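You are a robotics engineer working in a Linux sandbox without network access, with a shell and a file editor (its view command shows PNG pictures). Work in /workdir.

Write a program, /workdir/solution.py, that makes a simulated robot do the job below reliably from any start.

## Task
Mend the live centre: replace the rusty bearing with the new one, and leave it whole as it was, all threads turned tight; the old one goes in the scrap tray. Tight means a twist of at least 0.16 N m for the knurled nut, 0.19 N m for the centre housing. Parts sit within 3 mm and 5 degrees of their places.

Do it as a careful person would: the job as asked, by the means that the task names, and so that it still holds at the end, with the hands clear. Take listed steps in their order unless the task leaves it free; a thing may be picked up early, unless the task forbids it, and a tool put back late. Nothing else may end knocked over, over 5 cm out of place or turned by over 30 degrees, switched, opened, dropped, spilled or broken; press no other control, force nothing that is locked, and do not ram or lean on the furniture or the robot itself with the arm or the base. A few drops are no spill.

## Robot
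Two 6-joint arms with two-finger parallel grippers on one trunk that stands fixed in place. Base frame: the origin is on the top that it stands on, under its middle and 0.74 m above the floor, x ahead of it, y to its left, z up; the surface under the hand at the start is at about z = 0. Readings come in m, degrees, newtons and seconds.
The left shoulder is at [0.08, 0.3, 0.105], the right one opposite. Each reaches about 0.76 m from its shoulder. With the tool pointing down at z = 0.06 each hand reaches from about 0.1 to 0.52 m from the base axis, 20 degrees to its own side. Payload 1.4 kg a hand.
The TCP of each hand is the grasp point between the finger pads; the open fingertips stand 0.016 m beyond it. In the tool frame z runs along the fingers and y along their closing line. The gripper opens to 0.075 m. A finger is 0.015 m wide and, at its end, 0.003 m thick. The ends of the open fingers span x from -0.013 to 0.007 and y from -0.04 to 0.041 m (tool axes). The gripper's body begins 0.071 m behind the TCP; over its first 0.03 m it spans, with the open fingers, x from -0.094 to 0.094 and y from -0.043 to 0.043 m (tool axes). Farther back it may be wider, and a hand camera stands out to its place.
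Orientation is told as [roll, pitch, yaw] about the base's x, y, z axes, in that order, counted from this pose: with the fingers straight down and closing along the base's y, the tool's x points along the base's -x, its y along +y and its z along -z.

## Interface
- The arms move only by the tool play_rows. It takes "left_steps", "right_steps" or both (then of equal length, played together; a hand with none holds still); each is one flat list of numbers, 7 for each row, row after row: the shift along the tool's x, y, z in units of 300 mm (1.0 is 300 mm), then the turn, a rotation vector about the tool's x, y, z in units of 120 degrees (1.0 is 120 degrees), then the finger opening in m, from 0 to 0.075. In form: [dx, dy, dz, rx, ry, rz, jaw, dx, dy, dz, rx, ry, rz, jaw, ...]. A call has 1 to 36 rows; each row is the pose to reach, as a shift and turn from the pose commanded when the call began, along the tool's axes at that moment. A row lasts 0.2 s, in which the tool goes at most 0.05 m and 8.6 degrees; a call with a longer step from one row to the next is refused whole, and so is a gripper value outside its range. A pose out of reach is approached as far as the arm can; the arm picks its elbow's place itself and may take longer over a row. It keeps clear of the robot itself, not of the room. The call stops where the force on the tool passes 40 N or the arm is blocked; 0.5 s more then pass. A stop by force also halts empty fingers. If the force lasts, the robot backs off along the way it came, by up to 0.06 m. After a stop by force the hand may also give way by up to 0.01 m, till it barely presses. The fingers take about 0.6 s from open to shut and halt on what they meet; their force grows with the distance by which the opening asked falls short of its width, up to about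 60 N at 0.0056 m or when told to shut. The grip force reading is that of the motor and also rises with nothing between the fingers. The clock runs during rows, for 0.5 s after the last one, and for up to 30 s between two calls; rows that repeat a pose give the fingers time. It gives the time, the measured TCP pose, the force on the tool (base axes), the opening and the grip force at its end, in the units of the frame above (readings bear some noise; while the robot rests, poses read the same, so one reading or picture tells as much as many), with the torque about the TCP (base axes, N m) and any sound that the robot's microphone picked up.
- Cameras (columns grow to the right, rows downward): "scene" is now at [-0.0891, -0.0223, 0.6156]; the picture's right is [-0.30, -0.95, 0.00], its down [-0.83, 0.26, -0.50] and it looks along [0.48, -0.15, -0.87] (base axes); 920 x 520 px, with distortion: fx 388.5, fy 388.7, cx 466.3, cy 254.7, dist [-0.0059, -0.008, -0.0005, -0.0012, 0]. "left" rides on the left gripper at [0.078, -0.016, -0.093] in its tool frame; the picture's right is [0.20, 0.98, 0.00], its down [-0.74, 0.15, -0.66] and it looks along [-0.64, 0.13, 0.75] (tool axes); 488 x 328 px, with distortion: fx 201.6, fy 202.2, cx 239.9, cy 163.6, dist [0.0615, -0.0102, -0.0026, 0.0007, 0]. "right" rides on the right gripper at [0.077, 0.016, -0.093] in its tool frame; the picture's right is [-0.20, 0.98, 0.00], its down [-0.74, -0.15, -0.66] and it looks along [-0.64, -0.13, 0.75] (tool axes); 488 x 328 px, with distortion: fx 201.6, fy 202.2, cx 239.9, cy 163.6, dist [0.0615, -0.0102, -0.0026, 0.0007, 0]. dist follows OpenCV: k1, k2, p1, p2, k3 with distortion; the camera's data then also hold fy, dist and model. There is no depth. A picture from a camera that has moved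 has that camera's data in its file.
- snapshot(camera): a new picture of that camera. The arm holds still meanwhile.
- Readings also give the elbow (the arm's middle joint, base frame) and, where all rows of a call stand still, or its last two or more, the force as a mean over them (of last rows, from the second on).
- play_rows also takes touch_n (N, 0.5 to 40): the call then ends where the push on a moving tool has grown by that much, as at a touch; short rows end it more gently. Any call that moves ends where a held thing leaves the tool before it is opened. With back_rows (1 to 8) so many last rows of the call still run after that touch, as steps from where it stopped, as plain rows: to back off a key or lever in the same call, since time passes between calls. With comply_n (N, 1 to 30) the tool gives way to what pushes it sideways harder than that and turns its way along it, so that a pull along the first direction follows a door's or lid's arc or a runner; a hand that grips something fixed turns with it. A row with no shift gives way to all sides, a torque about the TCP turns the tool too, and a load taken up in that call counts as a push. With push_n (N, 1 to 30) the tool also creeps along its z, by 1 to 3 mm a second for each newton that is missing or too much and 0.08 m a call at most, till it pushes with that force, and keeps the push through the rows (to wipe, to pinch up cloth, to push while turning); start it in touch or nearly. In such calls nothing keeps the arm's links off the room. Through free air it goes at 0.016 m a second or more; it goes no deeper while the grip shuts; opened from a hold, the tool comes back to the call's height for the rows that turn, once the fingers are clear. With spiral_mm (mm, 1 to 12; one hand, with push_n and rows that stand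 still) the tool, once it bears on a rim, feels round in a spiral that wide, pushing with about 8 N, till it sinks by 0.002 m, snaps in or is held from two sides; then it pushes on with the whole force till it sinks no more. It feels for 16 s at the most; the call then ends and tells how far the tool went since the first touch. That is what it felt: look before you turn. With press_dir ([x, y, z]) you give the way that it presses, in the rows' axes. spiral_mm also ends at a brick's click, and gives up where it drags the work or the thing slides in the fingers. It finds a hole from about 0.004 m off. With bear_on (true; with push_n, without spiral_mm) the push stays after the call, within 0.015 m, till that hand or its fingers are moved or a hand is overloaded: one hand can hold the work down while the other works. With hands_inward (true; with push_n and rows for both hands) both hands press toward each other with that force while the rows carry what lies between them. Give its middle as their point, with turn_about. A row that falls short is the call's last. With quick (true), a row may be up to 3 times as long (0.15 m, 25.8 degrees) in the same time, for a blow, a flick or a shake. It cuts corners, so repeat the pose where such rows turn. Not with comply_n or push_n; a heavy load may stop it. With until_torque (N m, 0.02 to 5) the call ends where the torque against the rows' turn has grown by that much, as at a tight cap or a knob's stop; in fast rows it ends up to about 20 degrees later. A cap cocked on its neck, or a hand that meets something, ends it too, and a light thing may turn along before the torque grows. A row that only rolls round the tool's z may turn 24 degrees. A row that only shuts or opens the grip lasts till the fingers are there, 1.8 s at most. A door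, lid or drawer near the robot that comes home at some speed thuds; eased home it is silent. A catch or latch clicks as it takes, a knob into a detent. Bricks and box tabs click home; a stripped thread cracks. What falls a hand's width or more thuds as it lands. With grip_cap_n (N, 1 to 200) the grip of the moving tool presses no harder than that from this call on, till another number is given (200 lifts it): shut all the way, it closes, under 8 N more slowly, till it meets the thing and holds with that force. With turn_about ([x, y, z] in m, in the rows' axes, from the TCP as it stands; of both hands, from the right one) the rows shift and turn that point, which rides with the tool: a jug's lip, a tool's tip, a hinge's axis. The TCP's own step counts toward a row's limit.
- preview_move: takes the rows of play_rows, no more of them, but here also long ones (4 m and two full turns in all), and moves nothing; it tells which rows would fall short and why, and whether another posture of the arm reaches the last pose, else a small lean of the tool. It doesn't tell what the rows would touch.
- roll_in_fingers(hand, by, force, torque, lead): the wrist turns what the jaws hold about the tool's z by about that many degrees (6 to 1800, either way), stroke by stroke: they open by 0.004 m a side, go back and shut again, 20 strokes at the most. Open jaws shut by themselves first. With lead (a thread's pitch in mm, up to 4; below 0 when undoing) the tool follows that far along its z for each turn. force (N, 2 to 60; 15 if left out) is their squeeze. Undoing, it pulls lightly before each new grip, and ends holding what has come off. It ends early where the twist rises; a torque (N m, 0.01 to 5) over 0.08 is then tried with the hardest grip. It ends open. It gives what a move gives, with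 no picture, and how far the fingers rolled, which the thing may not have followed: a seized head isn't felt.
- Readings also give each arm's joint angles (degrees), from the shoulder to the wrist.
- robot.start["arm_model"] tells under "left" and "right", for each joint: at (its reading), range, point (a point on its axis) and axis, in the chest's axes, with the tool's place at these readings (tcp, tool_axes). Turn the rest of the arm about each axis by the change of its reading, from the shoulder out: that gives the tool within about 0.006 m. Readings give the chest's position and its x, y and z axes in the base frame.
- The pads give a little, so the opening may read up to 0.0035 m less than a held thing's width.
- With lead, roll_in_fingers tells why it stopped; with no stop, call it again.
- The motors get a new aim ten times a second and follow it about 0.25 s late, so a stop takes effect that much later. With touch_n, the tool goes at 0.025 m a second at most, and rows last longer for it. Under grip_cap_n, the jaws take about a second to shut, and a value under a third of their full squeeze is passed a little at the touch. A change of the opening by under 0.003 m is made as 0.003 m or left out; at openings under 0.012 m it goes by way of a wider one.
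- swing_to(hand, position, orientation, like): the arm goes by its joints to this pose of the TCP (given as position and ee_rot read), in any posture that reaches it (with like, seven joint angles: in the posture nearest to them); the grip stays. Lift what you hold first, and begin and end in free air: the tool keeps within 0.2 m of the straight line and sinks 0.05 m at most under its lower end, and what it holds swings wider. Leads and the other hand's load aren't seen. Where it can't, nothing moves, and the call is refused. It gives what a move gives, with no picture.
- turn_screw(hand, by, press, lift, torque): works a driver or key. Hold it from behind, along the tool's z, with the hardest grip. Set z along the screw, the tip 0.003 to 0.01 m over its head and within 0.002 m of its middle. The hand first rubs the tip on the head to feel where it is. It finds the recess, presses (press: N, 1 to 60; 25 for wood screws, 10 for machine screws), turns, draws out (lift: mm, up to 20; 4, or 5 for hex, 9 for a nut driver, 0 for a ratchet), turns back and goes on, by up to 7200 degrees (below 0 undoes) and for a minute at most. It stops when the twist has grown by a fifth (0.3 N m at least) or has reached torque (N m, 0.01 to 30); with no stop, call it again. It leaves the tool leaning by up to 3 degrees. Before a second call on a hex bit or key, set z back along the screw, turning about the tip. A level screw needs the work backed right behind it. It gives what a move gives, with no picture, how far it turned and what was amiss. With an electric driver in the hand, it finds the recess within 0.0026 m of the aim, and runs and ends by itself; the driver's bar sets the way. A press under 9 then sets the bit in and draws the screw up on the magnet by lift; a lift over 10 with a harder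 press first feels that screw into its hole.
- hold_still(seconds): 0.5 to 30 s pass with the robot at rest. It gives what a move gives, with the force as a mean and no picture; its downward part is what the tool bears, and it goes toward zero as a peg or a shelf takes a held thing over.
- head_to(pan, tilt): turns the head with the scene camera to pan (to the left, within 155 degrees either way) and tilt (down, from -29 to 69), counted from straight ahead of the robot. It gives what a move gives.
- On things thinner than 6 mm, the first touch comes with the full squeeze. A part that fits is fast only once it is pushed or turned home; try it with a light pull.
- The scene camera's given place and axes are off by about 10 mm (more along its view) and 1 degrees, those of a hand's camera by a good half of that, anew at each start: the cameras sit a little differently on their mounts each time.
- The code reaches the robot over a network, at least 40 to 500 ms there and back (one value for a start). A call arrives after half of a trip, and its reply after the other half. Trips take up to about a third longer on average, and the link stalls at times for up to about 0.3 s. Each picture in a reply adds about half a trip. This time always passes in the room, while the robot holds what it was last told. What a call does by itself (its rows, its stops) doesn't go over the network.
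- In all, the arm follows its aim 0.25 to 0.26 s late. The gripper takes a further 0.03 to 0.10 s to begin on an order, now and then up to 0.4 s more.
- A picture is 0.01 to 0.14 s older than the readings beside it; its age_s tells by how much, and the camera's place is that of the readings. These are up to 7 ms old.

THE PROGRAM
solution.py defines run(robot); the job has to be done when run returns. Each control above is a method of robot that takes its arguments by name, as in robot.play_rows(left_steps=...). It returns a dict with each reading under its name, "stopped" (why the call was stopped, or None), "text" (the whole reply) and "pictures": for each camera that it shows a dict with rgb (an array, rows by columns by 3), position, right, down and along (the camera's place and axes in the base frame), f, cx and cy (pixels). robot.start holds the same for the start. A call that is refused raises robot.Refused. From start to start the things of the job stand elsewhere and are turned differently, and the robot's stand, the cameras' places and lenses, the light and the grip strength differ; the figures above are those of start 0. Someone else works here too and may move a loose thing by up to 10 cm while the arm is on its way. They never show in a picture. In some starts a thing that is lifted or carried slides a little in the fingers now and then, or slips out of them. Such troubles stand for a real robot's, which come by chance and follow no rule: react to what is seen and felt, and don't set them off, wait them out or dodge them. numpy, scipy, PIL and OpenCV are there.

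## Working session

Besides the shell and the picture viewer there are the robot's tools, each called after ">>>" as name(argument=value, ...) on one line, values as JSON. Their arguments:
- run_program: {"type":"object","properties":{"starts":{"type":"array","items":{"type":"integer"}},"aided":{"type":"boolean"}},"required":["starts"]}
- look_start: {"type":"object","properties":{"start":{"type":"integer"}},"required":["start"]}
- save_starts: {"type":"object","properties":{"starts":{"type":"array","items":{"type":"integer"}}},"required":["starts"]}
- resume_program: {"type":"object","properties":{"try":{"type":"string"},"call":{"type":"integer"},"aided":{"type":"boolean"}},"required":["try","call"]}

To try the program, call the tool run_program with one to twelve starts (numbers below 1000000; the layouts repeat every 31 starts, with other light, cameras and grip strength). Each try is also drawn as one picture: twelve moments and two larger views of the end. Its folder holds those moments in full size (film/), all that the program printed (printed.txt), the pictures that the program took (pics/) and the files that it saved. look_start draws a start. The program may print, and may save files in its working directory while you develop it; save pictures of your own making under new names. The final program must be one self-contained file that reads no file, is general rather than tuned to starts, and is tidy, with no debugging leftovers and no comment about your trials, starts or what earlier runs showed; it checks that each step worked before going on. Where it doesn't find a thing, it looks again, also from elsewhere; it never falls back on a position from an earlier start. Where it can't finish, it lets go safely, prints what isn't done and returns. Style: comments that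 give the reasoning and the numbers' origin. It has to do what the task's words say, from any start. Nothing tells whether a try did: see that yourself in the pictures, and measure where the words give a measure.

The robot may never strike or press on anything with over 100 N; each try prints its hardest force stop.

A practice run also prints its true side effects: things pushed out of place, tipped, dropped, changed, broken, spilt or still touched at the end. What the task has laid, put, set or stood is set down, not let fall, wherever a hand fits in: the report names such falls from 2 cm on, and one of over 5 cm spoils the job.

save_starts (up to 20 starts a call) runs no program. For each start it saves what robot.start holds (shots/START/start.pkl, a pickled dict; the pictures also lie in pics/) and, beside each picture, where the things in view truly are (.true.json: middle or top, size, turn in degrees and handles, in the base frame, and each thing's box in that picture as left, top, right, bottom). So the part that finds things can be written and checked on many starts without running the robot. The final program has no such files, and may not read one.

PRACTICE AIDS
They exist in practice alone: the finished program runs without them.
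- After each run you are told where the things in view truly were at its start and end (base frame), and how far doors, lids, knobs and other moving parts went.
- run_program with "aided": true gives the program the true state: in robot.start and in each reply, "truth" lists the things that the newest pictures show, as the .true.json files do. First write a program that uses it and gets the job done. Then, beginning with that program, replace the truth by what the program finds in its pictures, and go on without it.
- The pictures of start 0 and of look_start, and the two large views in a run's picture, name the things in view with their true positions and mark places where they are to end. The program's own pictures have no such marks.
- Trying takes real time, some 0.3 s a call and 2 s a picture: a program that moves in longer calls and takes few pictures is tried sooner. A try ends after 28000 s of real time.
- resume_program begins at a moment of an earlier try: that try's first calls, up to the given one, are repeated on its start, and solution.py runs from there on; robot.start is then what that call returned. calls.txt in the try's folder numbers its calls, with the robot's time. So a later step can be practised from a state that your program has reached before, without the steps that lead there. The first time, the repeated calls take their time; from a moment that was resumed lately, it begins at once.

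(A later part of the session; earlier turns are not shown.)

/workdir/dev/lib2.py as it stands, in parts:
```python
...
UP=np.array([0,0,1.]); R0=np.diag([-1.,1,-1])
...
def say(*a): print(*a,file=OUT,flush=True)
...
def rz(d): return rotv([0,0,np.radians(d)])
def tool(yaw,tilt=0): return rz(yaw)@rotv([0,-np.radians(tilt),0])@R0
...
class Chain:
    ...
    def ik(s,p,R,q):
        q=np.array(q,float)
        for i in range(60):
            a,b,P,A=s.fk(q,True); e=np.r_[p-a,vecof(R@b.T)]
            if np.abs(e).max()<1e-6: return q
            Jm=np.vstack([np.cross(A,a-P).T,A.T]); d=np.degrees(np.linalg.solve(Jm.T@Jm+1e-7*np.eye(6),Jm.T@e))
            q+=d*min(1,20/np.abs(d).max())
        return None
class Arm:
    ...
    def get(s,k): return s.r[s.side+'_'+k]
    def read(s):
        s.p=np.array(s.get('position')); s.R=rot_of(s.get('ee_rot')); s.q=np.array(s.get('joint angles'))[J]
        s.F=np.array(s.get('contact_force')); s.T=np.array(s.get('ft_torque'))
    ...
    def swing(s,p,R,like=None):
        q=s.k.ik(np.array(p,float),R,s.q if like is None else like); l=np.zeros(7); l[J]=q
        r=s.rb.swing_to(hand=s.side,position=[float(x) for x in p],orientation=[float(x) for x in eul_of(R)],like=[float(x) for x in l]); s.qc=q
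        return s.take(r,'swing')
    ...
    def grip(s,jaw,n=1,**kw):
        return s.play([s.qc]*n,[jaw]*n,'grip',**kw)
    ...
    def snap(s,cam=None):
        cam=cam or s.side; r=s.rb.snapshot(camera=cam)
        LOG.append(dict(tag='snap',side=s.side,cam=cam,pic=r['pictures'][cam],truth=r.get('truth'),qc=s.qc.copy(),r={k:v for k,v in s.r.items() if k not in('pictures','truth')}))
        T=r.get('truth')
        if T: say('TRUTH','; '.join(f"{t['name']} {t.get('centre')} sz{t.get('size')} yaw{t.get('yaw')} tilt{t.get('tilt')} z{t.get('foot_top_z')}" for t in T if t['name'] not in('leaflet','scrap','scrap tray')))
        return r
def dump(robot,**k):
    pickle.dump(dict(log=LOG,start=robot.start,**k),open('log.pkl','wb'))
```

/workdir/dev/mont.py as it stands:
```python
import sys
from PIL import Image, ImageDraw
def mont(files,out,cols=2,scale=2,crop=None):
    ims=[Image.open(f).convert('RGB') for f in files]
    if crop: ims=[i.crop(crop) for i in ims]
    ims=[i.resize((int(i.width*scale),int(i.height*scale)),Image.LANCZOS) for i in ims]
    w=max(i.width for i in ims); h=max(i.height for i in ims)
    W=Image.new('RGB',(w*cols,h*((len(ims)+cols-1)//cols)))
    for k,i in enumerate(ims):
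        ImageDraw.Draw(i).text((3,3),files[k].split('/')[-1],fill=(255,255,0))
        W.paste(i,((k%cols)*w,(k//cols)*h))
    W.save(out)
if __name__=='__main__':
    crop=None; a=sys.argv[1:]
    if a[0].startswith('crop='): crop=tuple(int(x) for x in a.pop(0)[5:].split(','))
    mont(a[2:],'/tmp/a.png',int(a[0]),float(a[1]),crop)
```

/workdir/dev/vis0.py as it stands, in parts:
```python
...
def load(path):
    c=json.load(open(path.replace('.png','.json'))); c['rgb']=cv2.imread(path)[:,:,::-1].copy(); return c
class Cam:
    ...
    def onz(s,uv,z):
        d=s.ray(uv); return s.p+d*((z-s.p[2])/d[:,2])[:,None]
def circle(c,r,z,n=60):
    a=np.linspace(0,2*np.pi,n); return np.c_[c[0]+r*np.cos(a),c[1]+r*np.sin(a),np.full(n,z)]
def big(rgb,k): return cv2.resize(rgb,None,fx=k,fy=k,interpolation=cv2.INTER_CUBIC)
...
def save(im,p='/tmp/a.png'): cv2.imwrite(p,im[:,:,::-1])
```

```bash
cd /workdir; d=runs/007_start2; tail -1 $d/out.txt | tr ';' '\n'; grep -E '^\[turn' $d/out.txt | cut -c1-150; python3 dev/mont.py 2 1.6 $(ls $d/pics/*right.png | tail -n 4); python3 -c "
from PIL import Image; import glob
a=Image.open('/tmp/a.png'); b=Image.open(sorted(glob.glob('$d/pics/*scene.png'))[-1]).crop((400,150,560,330)).resize((800,900),Image.LANCZOS); b.save('/tmp/b.png')"
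```

```text
TRUTH new bearing [0.187, 0.076, 0.006] sz[0.035, 0.035, 0.011] yaw82.0 tilt0 z[0.0, 0.011]
 brass sleeve [0.19, -0.11, 0.07] sz[0.026, 0.026, 0.014] yaw-90.0 tilt0 z[0.063, 0.077]
 thrust race [0.19, -0.11, 0.083] sz[0.032, 0.032, 0.012] yaw-90.0 tilt0 z[0.077, 0.089]
 red bearing [0.19, -0.11, 0.102] sz[0.032, 0.032, 0.009] yaw-90.0 tilt0 z[0.097, 0.106]
 green seal [0.19, -0.11, 0.11] sz[0.028, 0.028, 0.008] yaw-90.0 tilt0 z[0.106, 0.114]
 knurled nut [0.19, -0.11, 0.121] sz[0.03, 0.03, 0.012] yaw-90.0 tilt0 z[0.115, 0.127]
 centre housing [0.182, -0.114, 0.226] sz[0.047, 0.047, 0.156] yaw98.0 tilt3 z[0.146, 0.305]
 rusty bearing [0.19, -0.11, 0.058] sz[0.035, 0.035, 0.011] yaw-90.0 tilt0 z[0.052, 0.063]
[turn] t=17.3 p=[0.1956, -0.1162, 0.1664] e=[-0.1, -6.7, 133.3] F=[3.2, -0.2, 0.1] T=[0.28, -0.14, -0.07] o=0.0228 g=59.2 q=[59.4, -8.0, 101.8, 84.4, 
[turn] t=24.1 p=[0.1957, -0.116, 0.1677] e=[-0.3, -6.7, 133.0] F=[4.1, 2.1, 3.9] T=[-0.14, 0.27, -0.11] o=0.0227 g=58.8 q=[59.5, -8.2, 101.5, 84.4, 83
[turn] t=30.9 p=[0.1963, -0.117, 0.1679] e=[-0.2, -6.7, 133.0] F=[3.7, 1.1, 3.9] T=[-0.15, 0.32, -0.13] o=0.0227 g=58.9 q=[59.2, -8.1, 101.4, 84.6, 83
[turn] t=37.7 p=[0.1959, -0.1165, 0.1689] e=[-0.2, -6.6, 133.2] F=[2.6, -0.5, 2.6] T=[0.22, -0.18, -0.08] o=0.0227 g=59.0 q=[59.5, -8.0, 101.1, 84.9, 
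[turn] t=44.4 p=[0.196, -0.1166, 0.1693] e=[0.0, -6.7, 132.9] F=[2.1, -0.2, 0.4] T=[0.19, -0.28, -0.09] o=0.0226 g=59.1 q=[59.3, -7.9, 100.9, 85.1, 83
[turn] t=51.3 p=[0.1962, -0.1166, 0.1701] e=[-0.3, -6.6, 133.0] F=[4.7, 0.8, 2.0] T=[0.01, 0.09, -0.08] o=0.0226 g=59.1 q=[59.4, -8.1, 100.9, 85.0, 83
[turn] t=58.0 p=[0.1956, -0.116, 0.1711] e=[-0.2, -6.7, 133.3] F=[2.7, 0.6, 1.7] T=[-0.01, -0.1, -0.08] o=0.0224 g=59.3 q=[59.5, -7.9, 100.5, 85.4, 83
[turn] t=64.8 p=[0.1956, -0.1164, 0.1708] e=[-0.2, -6.6, 133.4] F=[3.4, 2.4, 1.0] T=[-0.04, -0.09, -0.05] o=0.0226 g=58.6 q=[59.5, -8.0, 100.6, 85.4, 
```

View /tmp/a.png

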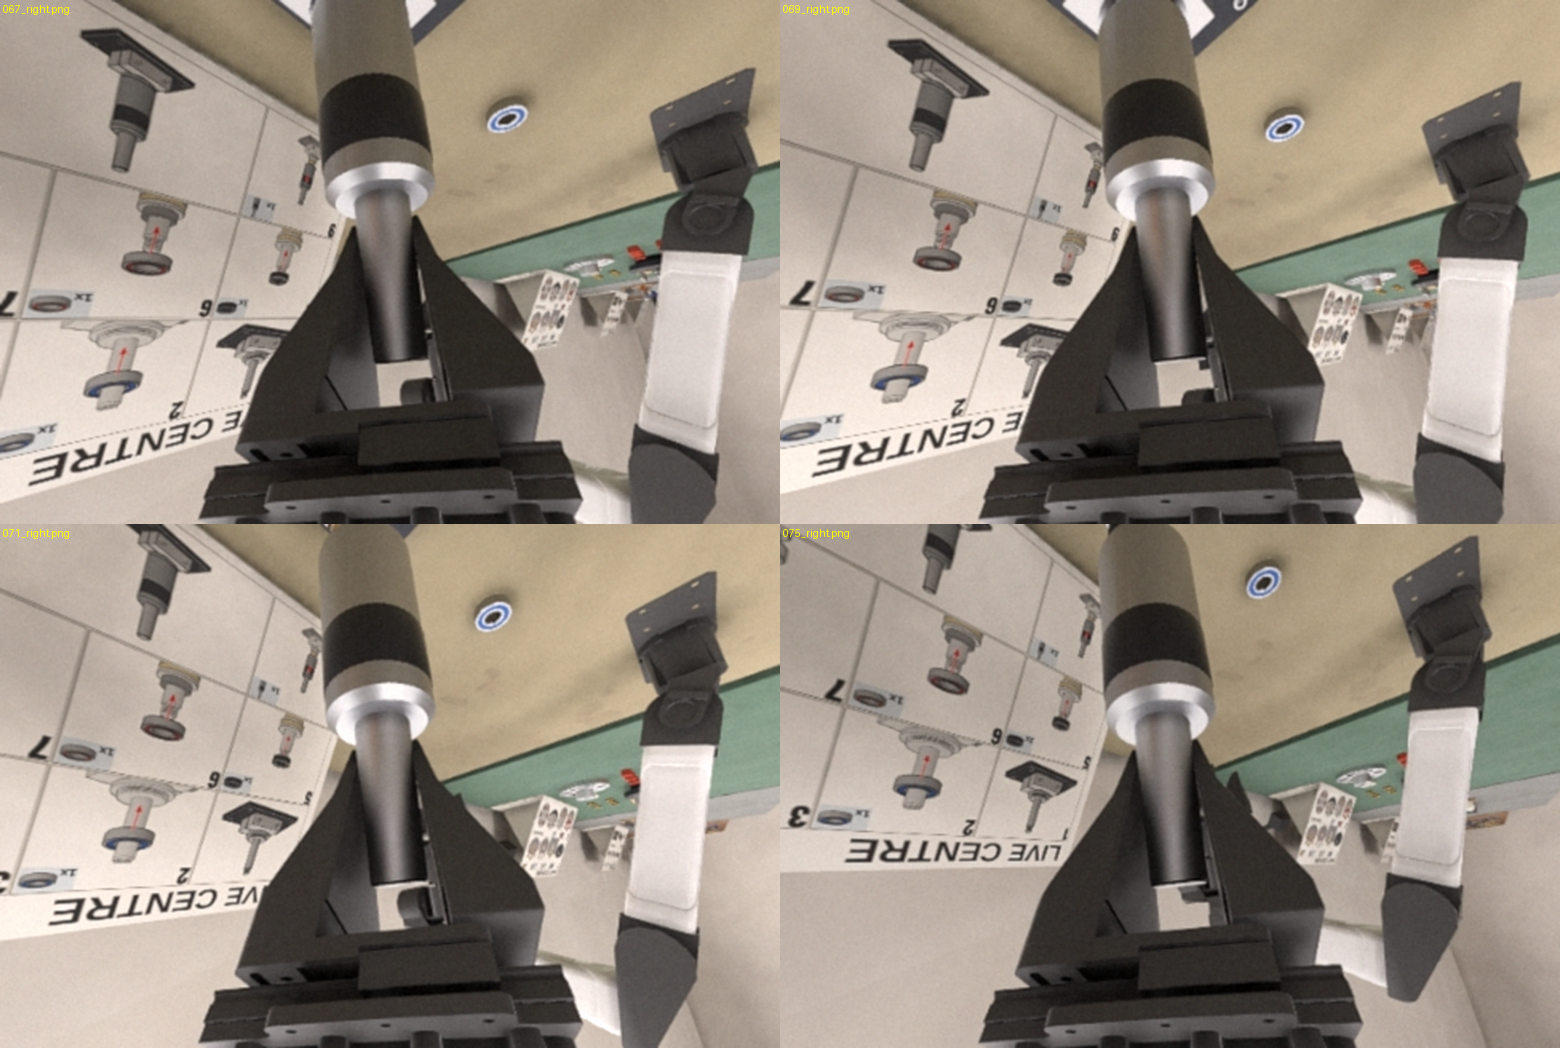

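View /tmp/b.png

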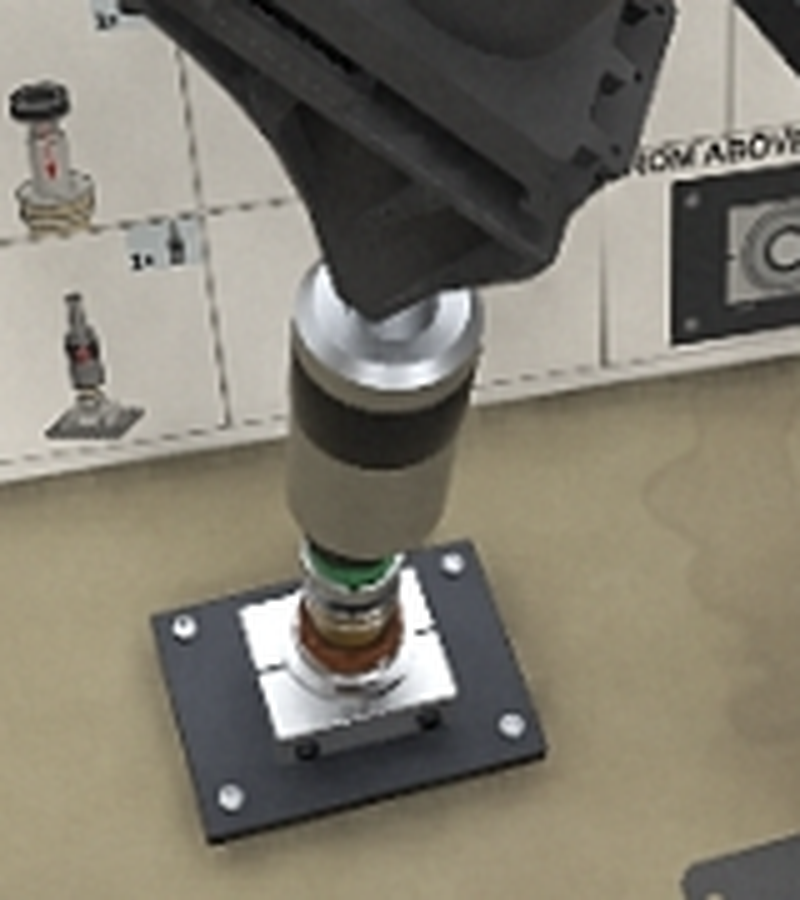

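```bash
cd /workdir/dev; python3 - <<'E'
from vis0 import *
import glob
c=Cam(load(sorted(glob.glob('../runs/007_start2/pics/*scene.png'))[-1]))
def P(x,y): return (400+x/5-0.5,150+y/5-0.5)
for name,z,pts in (('plate',0.01,[(152,612),(470,540),(547,742),(207,828)]),('bolts',0.014,[(184,627),(452,563),(511,724),(231,797)]),('block',0.04,[(241,605),(424,566),(457,692),(271,738)])):
    X=c.onz([P(*p) for p in pts],z); m=X.mean(0); print(name,m.round(4),(X-m)[:,:2].round(4).tolist())
c=Cam(load('../runs/004_start2/pics/011_right.png')); im=big(c.rgb[0:240,120:330],6); save(im)
E
```

```text
plate [ 0.1852 -0.0964  0.01  ] [[0.0451, 0.0639], [0.044, -0.0623], [-0.0445, -0.0646], [-0.0446, 0.063]]
bolts [ 0.1839 -0.0962  0.014 ] [[0.035, 0.0534], [0.0353, -0.052], [-0.0346, -0.0534], [-0.0357, 0.052]]
block [ 0.1819 -0.0967  0.04  ] [[0.0271, 0.0331], [0.0254, -0.0356], [-0.0262, -0.0326], [-0.0263, 0.0351]]
```

View /tmp/a.png

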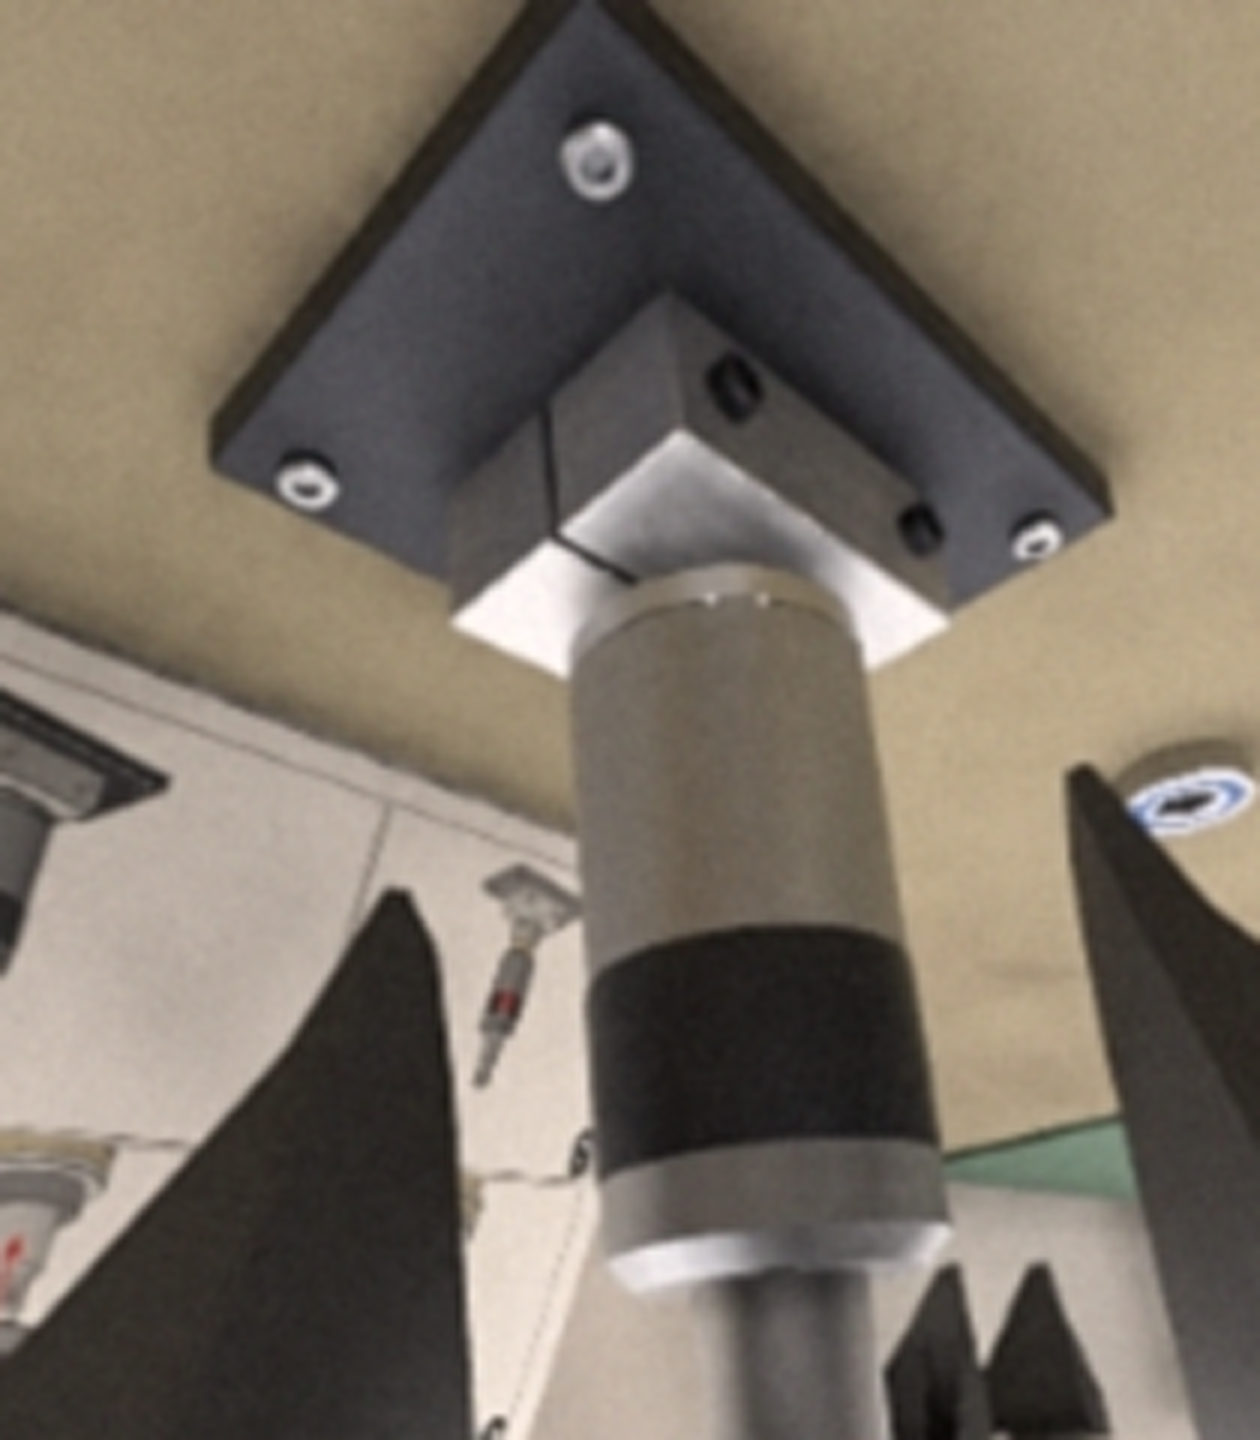

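```bash
cd /workdir/dev; cat > e5.py <<'E'
import os
def run(robot):
    try: main(robot)
    finally: dump(robot)
def main(robot):
    say(os.getcwd(),os.path.exists('/workdir/dev/kin.py'),os.cpu_count())
    a=Arm(robot,'right')
    a.swing(a.p*[1,1,0]+UP*0.3,tool(0,60))
    robot.head_to(pan=0,tilt=35)
    c=a.snap('scene')['pictures']['scene']; P=c['position']+0.15*c['along']
    z=-c['right']; y=-c['along']; R=np.array([np.cross(y,z),y,z]).T
    like=[80,-40,60,-20,90,0]
    for turn,jaw in((0,0.0),(0,0.075),(80,0.075),(80,0.02),(-80,0.02),(40,0.075)):
        Rr=R@rz(turn); say(a.k.ik(P+z*0.02,Rr,like))
        a.swing(P+z*0.02,Rr,like); a.grip(jaw); a.snap('scene'); a.snap()
E
cat lib2.py e5.py > ../solution.py
```

```text
(no output)
```

>>> run_program(starts=[3])

```text
start 3: the program crashed; ended at 5 s after 4 calls; force stops 0; side effects: none; picture: runs/008_start3/film.png
truly, at the start (base frame, m): new bearing middle [0.205, 0.2, 0.006], turned 61.0 degrees; centre housing middle [0.19, 0.09, 0.124], turned -90.0 degrees; scrap top [0.2, -0.24, 0.004], turned -88.0 degrees; scrap tray middle [0.2, -0.24, 0.013], turned -88.0 degrees; leaflet middle [0.479, -0.049, 0.133], turned -99.0 degrees
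truly, at the end (base frame, m): new bearing middle [0.205, 0.2, 0.006], turned 61.0 degrees; centre housing middle [0.19, 0.09, 0.124], turned -90.0 degrees; scrap top [0.2, -0.24, 0.004], turned -88.0 degrees; scrap tray middle [0.2, -0.24, 0.013], turned -88.0 degrees; leaflet middle [0.479, -0.049, 0.133], turned -99.0 degrees
Traceback (most recent call last):
  File "solution.py", line 105, in run
    try: main(robot)
         ~~~~^^^^^^^
  File "solution.py", line 117, in main
    a.swing(P+z*0.02,Rr,like); a.grip(jaw); a.snap('scene'); a.snap()
    ~~~~~~~^^^^^^^^^^^^^^^^^^
  File "solution.py", line 52, in swing
    r=s.rb.swing_to(hand=s.side,position=[float(x) for x in p],orientation=[float(x) for x in eul_of(R)],like=[float(x) for x in l]); s.qc=q
Refused: NaN is not a number from -1000 to 1000
```

```bash
cd /workdir; d=$(ls -d runs/* | tail -1); head -1 $d/out.txt; python3 dev/mont.py crop=200,60,800,460 3 1 $(ls $d/pics/*scene.png | tail -n 6)
```

```text
/workdir/runs/008_start3 True 2
```

View /tmp/a.png

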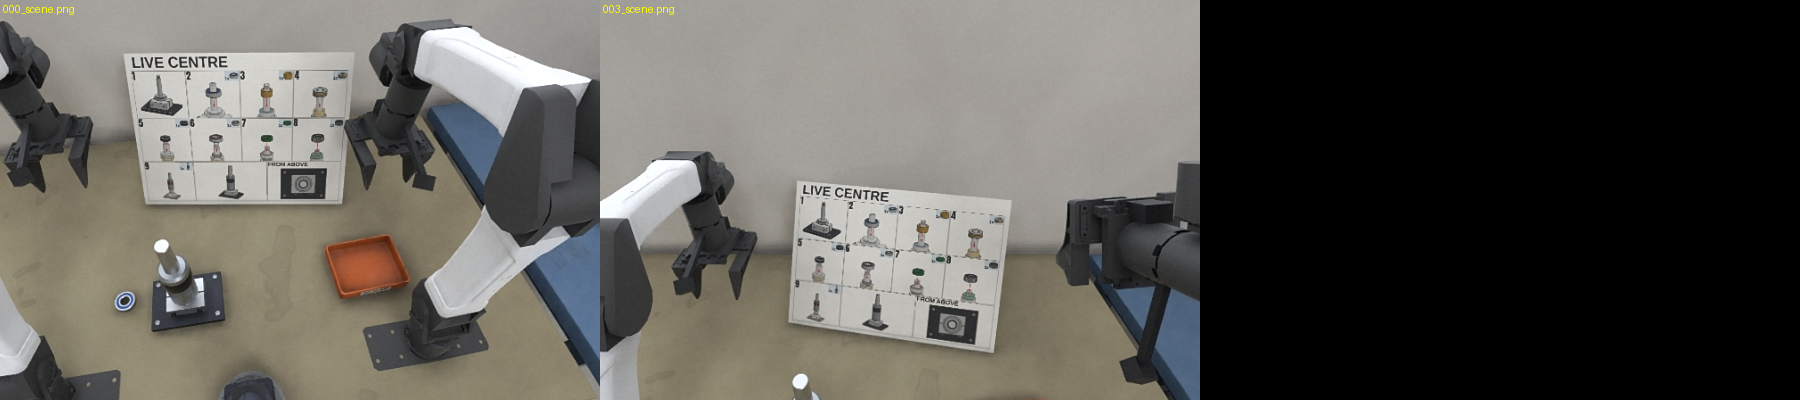

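```bash
cd /workdir/dev; cat ../runs/008_start3/pics/003_scene.json; python3 - <<'E'
import os; os.chdir('/tmp')
exec(open('/workdir/dev/lib2.py').read())
d=pickle.load(open('/workdir/shots/3/start.pkl','rb')); k=Chain(d['arm_model']['right'],np.array(d['chest position']))
c=json.load(open('/workdir/runs/008_start3/pics/003_scene.json')); c={a:np.array(b) for a,b in c.items()}
for dist in (0.15,0.18,0.2):
  for ang in (0,20,40,60):
    P=c['position']+dist*c['along']; y=-c['along']; z=-c['right']*np.cos(np.radians(ang))-c['down']*np.sin(np.radians(ang)); R=np.array([np.cross(y,z),y,z]).T
    print(dist,ang,[None if q is None else q.round() for q in [k.ik(P,R@rz(t),[80,-40,60,-20,90,0]) for t in (0,80)]])
E
```

```text
{"position": [-0.0596, 0.0001, 0.6542], "right": [0.0003, -1.0, 0.0], "down": [-0.5735, -0.0002, -0.8192], "along": [0.8192, 0.0003, -0.5735], "f": 357.8, "cx": 466.3, "cy": 254.7, "fy": 358.1, "dist": [-0.0059, -0.008, -0.0005, -0.0012, 0], "model": "radial", "age_s": 0.092}0.15 0 [None, array([-108.,  -39.,   71., -122.,  108.,  295.])]
0.15 20 [array([ -88.,  -42.,   78., -110.,   76.,  213.]), array([ -94.,  -54.,   96., -116.,   83.,  295.])]
0.15 40 [array([-75., -60., 101., -92.,  56., 198.]), array([-84., -70., 112., -96.,  63., 284.])]
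0.15 60 [array([-70., -78., 109., -54.,  50., 178.]), array([-79., -87., 115., -58.,  54., 268.])]
0.18 0 [array([ 68., -14.,  54.,  50.,  68.,  35.]), array([-117.,  -44.,   78., -124.,  117.,  295.])]
0.18 20 [array([ -98.,  -45.,   85., -113.,   87.,  216.]), array([-104.,  -57.,  102., -118.,   92.,  297.])]
0.18 40 [array([-84., -62., 106., -98.,  64., 205.]), array([-92., -73., 116., -99.,  70., 289.])]
0.18 60 [array([-77., -80., 115., -63.,  53., 186.]), array([-85., -89., 120., -63.,  58., 275.])]
0.2 0 [array([ 63., -16.,  60.,  45.,  63.,  35.]), array([-122.,  -47.,   81., -124.,  122.,  295.])]
0.2 20 [array([ 75., -32.,  91.,  14.,  87.,  38.]), array([-110.,  -60.,  105., -118.,   98.,  299.])]
0.2 40 [array([ -91.,  -63.,  109., -101.,   69.,  209.]), array([ -97.,  -75.,  119., -101.,   75.,  293.])]
0.2 60 [array([-82., -82., 118., -68.,  56., 191.]), array([-90., -91., 123., -66.,  60., 279.])]
```

```bash
cd /workdir/dev; sed -i "s/0.15\*c\['along'\]/0.185*c['along']/; s/P+z\*0.02/P/g; s/like=\[80,-40,60,-20,90,0\]/like=[68,-14,54,50,68,35]/; s/for turn,jaw in.*/for turn,jaw in((0,0.0),(0,0.075),(-40,0.075),(-80,0.02),(-90,0.075),(30,0.075)):/" e5.py; sed -i "s/Rr=R@rz(turn); say(a.k.ik(P,Rr,like))/Rr=R@rz(turn); like=a.k.ik(P,Rr,like); say(like)/" e5.py; cat lib2.py e5.py > ../solution.py
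```

```text
(no output)
```

>>> run_program(starts=[3], aided=true)

```text
start 3: the program ran to its end; ended at 31 s after 27 calls; force stops 0; side effects: none; picture: runs/009_start3/film.png
truly, at the start (base frame, m): new bearing middle [0.205, 0.2, 0.006], turned 61.0 degrees; centre housing middle [0.19, 0.09, 0.124], turned -90.0 degrees; scrap top [0.2, -0.24, 0.004], turned -88.0 degrees; scrap tray middle [0.2, -0.24, 0.013], turned -88.0 degrees; leaflet middle [0.479, -0.049, 0.133], turned -99.0 degrees
truly, at the end (base frame, m): new bearing middle [0.205, 0.2, 0.006], turned 61.0 degrees; centre housing middle [0.19, 0.09, 0.124], turned -90.0 degrees; scrap top [0.2, -0.24, 0.004], turned -88.0 degrees; leaflet middle [0.479, -0.049, 0.133], turned -99.0 degrees
```

```bash
cd /workdir; d=$(ls -d runs/* | tail -1); python3 dev/mont.py crop=350,110,750,400 3 1.5 $(ls $d/pics/*scene.png | tail -n 6)
```

```text
(no output)
```

View /tmp/a.png

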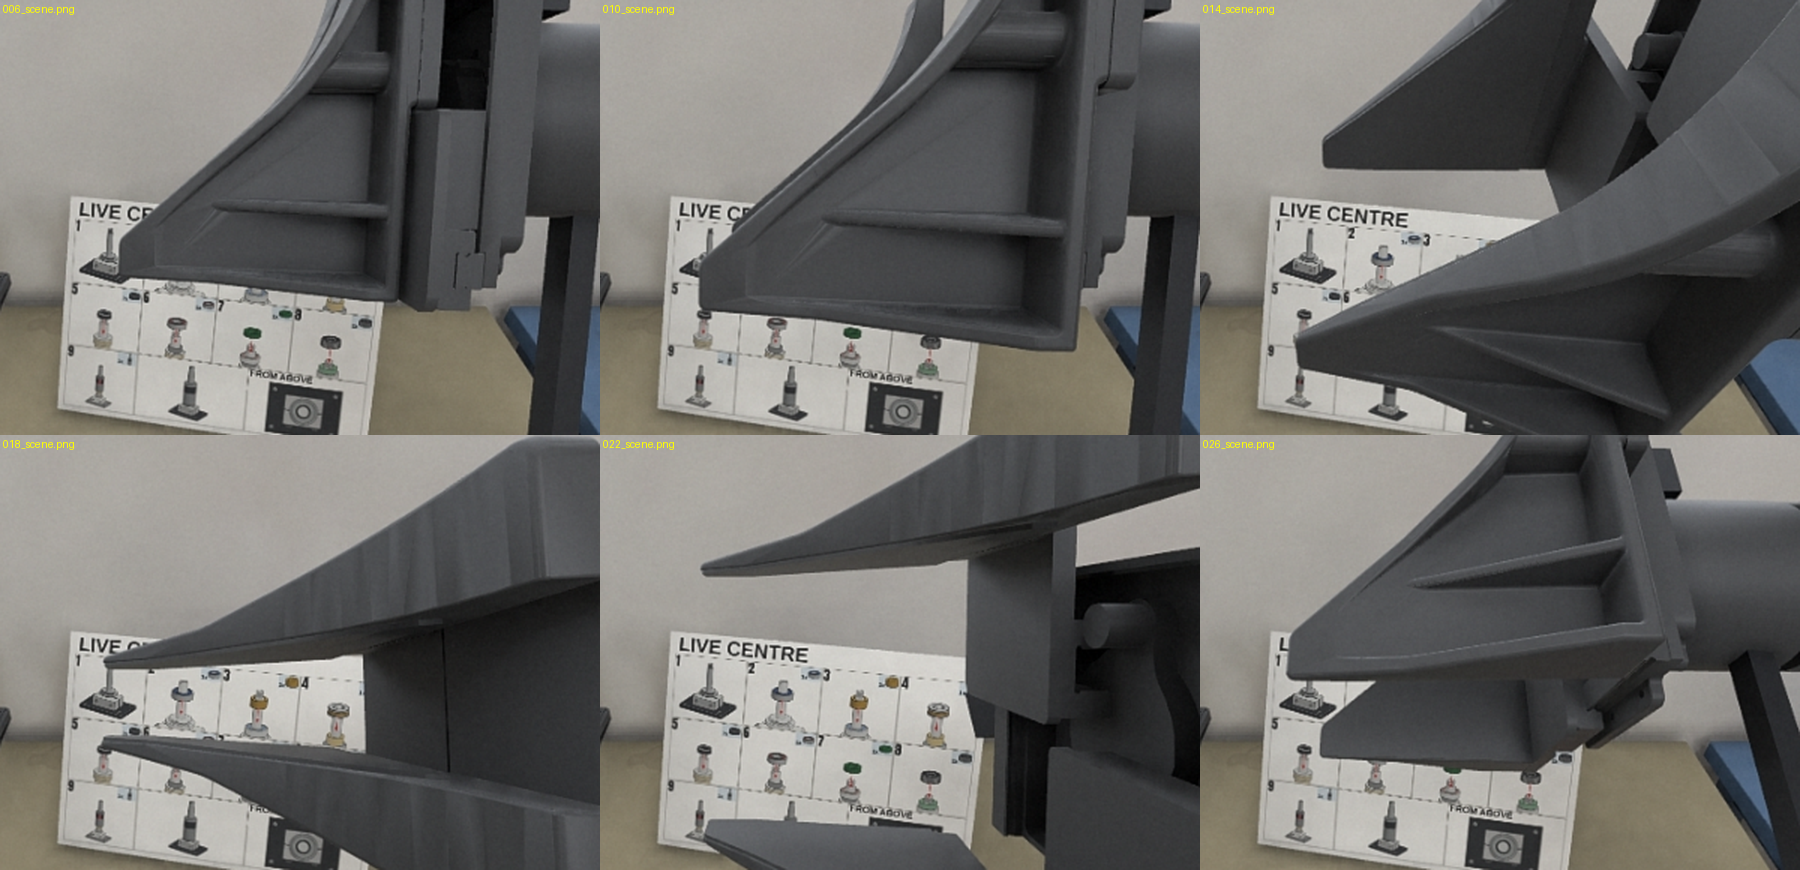

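```bash
cd /workdir/dev; cat > vis1.py <<'E'
import numpy as np, cv2, pickle, json, glob
from scipy.spatial.transform import Rotation as Rot
UP=np.array([0,0,1.]); R0=np.diag([-1.,1,-1])
def rotv(v): return cv2.Rodrigues(np.asarray(v,float))[0]
def vecof(R): return Rot.from_matrix(R).as_rotvec()
def rot_of(e): return Rot.from_euler('xyz',e,degrees=True).as_matrix()@R0
def rz(d): return rotv([0,0,np.radians(d)])
def T(R,p):
    M=np.eye(4); M[:3,:3]=R; M[:3,3]=p; return M
def inv(M): return T(M[:3,:3].T,-M[:3,:3].T@M[:3,3])
def app(M,P): return np.asarray(P)@M[:3,:3].T+M[:3,3]
def nudge(x): return T(rotv(x[3:6]),x[:3])
class View:
    def __init__(s,c):
        u,_,v=np.linalg.svd(np.array([c['right'],c['down'],c['along']],float).T); s.pose=T(u@v,c['position'])
        s.f=np.array([c['f'],c.get('fy',c['f'])]); s.c=np.array([c['cx'],c['cy']]); s.d=np.array(c['dist'],float); s.rgb=c['rgb']; s.img=cv2.GaussianBlur(s.rgb.astype(np.float32),(0,0),0.6)
    def px(s,X):
        xy=X[...,:2]/np.maximum(X[...,2:],1e-3); x,y=xy[...,0],xy[...,1]; r=np.minimum(x*x+y*y,3); k1,k2,p1,p2,k3=s.d; g=1+r*(k1+r*(k2+r*k3))
        return np.stack([x*g+2*p1*x*y+p2*(r+2*x*x),y*g+p1*(r+2*y*y)+2*p2*x*y],-1)*s.f+s.c
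    def rays(s,uv):
        K=np.array([[s.f[0],0,s.c[0]],[0,s.f[1],s.c[1]],[0,0,1]])
        n=cv2.undistortPointsIter(np.asarray(uv,float).reshape(-1,1,2),K,s.d,None,None,(3,30,1e-10)).reshape(-1,2); return np.c_[n,np.ones(len(n))]
    def at(s,uv,img=None):
        uv=uv.astype(np.float32); sh=uv.shape[:-1]; uv=uv.reshape(sh[0],-1,2); img=s.img if img is None else img
        return cv2.remap(img,uv[...,0],uv[...,1],cv2.INTER_LINEAR,borderMode=cv2.BORDER_REPLICATE).reshape(sh+img.shape[2:])
    def inside(s,uv,m=2): return (uv[:,0]>m)&(uv[:,1]>m)&(uv[:,0]<s.rgb.shape[1]-1-m)&(uv[:,1]<s.rgb.shape[0]-1-m)
    def edges(s,uv,n,pol,reach):
        t=np.arange(-reach-1,reach+1.01,0.5); tan=n[:,::-1]*[1,-1]
        prof=sum(s.at(uv[:,None]+n[:,None]*t[None,:,None]+k*tan[:,None]) for k in(-1,0,1))/3
        g=prof[:,2:]-prof[:,:-2]; t=t[1:-1]
        sc=np.where(pol[:,None]==0,np.sqrt((g*g).mean(2)),pol[:,None]*g.mean(2))
        pk=(sc[:,1:-1]>=sc[:,:-2])&(sc[:,1:-1]>sc[:,2:])
        k=np.argmax(np.where(pk,np.sqrt(np.maximum(sc[:,1:-1],0))*np.exp(-(t[1:-1]/reach)**2),-1),1)+1; i=np.arange(len(uv))
        a,b,c=sc[i,k-1],sc[i,k],sc[i,k+1]
        off=t[k]+0.25*(a-c)/np.minimum(a-2*b+c,-1e-6)
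        ok=pk[i,k-1]&(b>2.5)
        return np.where(ok,off,0),np.where(ok,b,0)
def normals(v,X,Tn,Out):
    uv=v.px(X); t=v.px(X+1e-4*Tn)-uv; n=t[:,::-1]*[1,-1]; n/=np.linalg.norm(n,axis=1)[:,None]+1e-12
    return uv,n*np.where(((v.px(X+1e-4*Out)-uv)*n).sum(1)<0,-1,1)[:,None]
def seg(a,b,out,n,pol=1,m=0.1):
    a=np.array(a,float); b=np.array(b,float); t=np.linspace(m,1-m,n)[:,None]
    return np.c_[a+(b-a)*t,np.tile((b-a)/np.linalg.norm(b-a),(n,1)),np.tile(out,(n,1)),np.full(n,pol)]
def big(rgb,k): return cv2.resize(rgb,None,fx=k,fy=k,interpolation=cv2.INTER_CUBIC)
def dots(im,uv,k,col=(255,0,255),r=1):
    for a in np.round(((np.asarray(uv)+0.5)*k-0.5)*16).astype(np.int32).reshape(-1,2): cv2.circle(im,(int(a[0]),int(a[1])),int(16*r),col,-1,cv2.LINE_AA,4)
def save(im,p='/tmp/a.png'): cv2.imwrite(p,im[:,:,::-1])
def grid(ims,cols):
    h=max(i.shape[0] for i in ims); w=max(i.shape[1] for i in ims); W=np.zeros((h*((len(ims)+cols-1)//cols),w*cols,3),np.uint8)
    for k,i in enumerate(ims): W[(k//cols)*h:(k//cols)*h+i.shape[0],(k%cols)*w:(k%cols)*w+i.shape[1]]=i
    return W
def bundle(items,model,g,gsig,reaches,free=True,verbose=False,xsig=None):
    """items: dict(v, M0 (camera pose in model frame), x); model(g,item,M)->samples(N,10), visible"""
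    g=np.array(g,float); g0=g.copy(); ng=len(g)
    for reach in reaches:
        Hg=np.diag(1/np.array(gsig)**2); bg=-(g-g0)/np.array(gsig)**2; keep=[]
        for it in items:
            v=it['v']; M=it['M0']@nudge(it['x']); S,vis=model(g,it,M); W=inv(M)
            uv,n=normals(v,app(W,S[:,:3]),S[:,3:6]@W[:3,:3].T,S[:,6:9]@W[:3,:3].T); vis=vis&v.inside(uv)
            off,st=v.edges(uv,n,S[:,9],reach); w=vis*np.minimum(st/10,1)/(1+(off/(0.25*reach+0.1))**2)/0.5**2
            f=lambda x,P: (v.px(app(inv(it['M0']@nudge(x)),P))*n).sum(1)
            f0=f(it['x'],S[:,:3]); Jx=np.array([(f(it['x']+1e-6*e,S[:,:3])-f0)/1e-6 for e in np.eye(6)]).T
            Jg=np.array([(f(it['x'],model(g+1e-6*e,it,M)[0][:,:3])-f0)/1e-6 for e in np.eye(ng)]).T if free else np.zeros((len(w),ng))
            P=np.diag(1/np.array(xsig)**2); A=Jx.T*w@Jx+P; B=Jx.T*w@Jg; bx=Jx.T*w@off-P@it['x']; Ai=np.linalg.inv(A)
            Hg+=Jg.T*w@Jg-B.T@Ai@B; bg+=Jg.T*w@off-B.T@Ai@bx; keep.append((Ai,B,bx))
            it.update(uv=uv,n=n,off=off,vis=vis,st=st,cov=Ai,good=np.mean(((np.abs(off)<0.6)&(st>0))[vis]) if vis.any() else 0)
        dg=np.linalg.solve(Hg,bg) if free else np.zeros(ng); g+=dg
        for it,(Ai,B,bx) in zip(items,keep): it['x']=it['x']+Ai@(bx-B@dg)
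        if verbose: print(reach,np.mean([i['good'] for i in items]).round(3))
    return g,np.sqrt(np.diag(np.linalg.inv(Hg)))
def show(it,k=3,crop=None):
    im=big(it['v'].rgb,k); m=it['vis']; dots(im,it['uv'][m],k); dots(im,(it['uv']+it['n']*it['off'][:,None])[m&(it['st']>0)],k,(0,255,0))
    return im if crop is None else im[crop[1]*k:crop[3]*k,crop[0]*k:crop[2]*k]
E
cat > fing.py <<'E'
from vis1 import *
def fmodel(g,it,M):
    h=it['h']; S=[]
    xs,yo,ye,ze,yf,zf,xc,xd,yd,zt,yi=g
    for sg in(1,-1):
        m=np.array([1,sg,1]); P=lambda x,y,z:np.array([x,sg*(h+y),z])
        A=P(xs,yo,zt); B=P(xs,yi,zt); C=P(xc,yi,zt); D=P(xd,yd,-0.025); E=P(xs,ye,ze); F=P(xs,yf,zf)
        S+=[seg(A,E,m*[0,1,0],10),seg(E,F,m*[0,1,0],14),seg(A,B,[0,0,1],3,m=0.35),seg(B,C,m*[0,-1,0],4,m=0.25),seg(C,D,m*[0,-1,0],14)]
    S=np.vstack(S); return S,np.ones(len(S),bool)
G0=[0.007,0.003,0.009,-0.008,0.03,-0.045,-0.006,-0.04,0.003,0.016,0]
def items(N):
    I=[]
    for s in range(N):
        d=pickle.load(open(f'../shots/{s}/start.pkl','rb'))
        for side in('left','right'):
            v=View(d['pictures'][side]); Tt=T(rot_of(d[side+'_ee_rot']),d[side+'_position'])
            I.append(dict(v=v,M0=inv(Tt)@v.pose,x=np.zeros(6),h=d[side+'_opening']/2,name=f'{s}{side}'))
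    return I
if __name__=='__main__':
    I=items(40)
    M=np.array([np.r_[i['M0'][:3,3]*1000,i['M0'][:3,2],i['v'].f[0]] for i in I]); np.set_printoptions(precision=2,suppress=True,linewidth=200)
    print(M[::2].mean(0),M[::2].std(0),M[::2].min(0),M[::2].max(0),M[1::2].mean(0),M[1::2].std(0),sep='\n')
    bundle(I[:6],fmodel,G0,np.full(11,1e-3),[12],free=False,xsig=[.005]*3+[.01]*3)
    save(grid([show(i,2,(60,90,440,300)) for i in I[:6]],2))
E
python3 fing.py
```

```text
[ 77.5  -16.14 -93.31  -0.64   0.13   0.75 201.6 ]
[0.56 0.54 0.16 0.   0.   0.   0.  ]
[ 76.32 -17.17 -93.65  -0.64   0.13   0.75 201.6 ]
[ 78.44 -15.1  -93.06  -0.64   0.14   0.76 201.6 ]
[ 77.48  15.99 -93.38  -0.64  -0.13   0.75 201.6 ]
[0.3  0.23 0.21 0.   0.   0.   0.  ]
```

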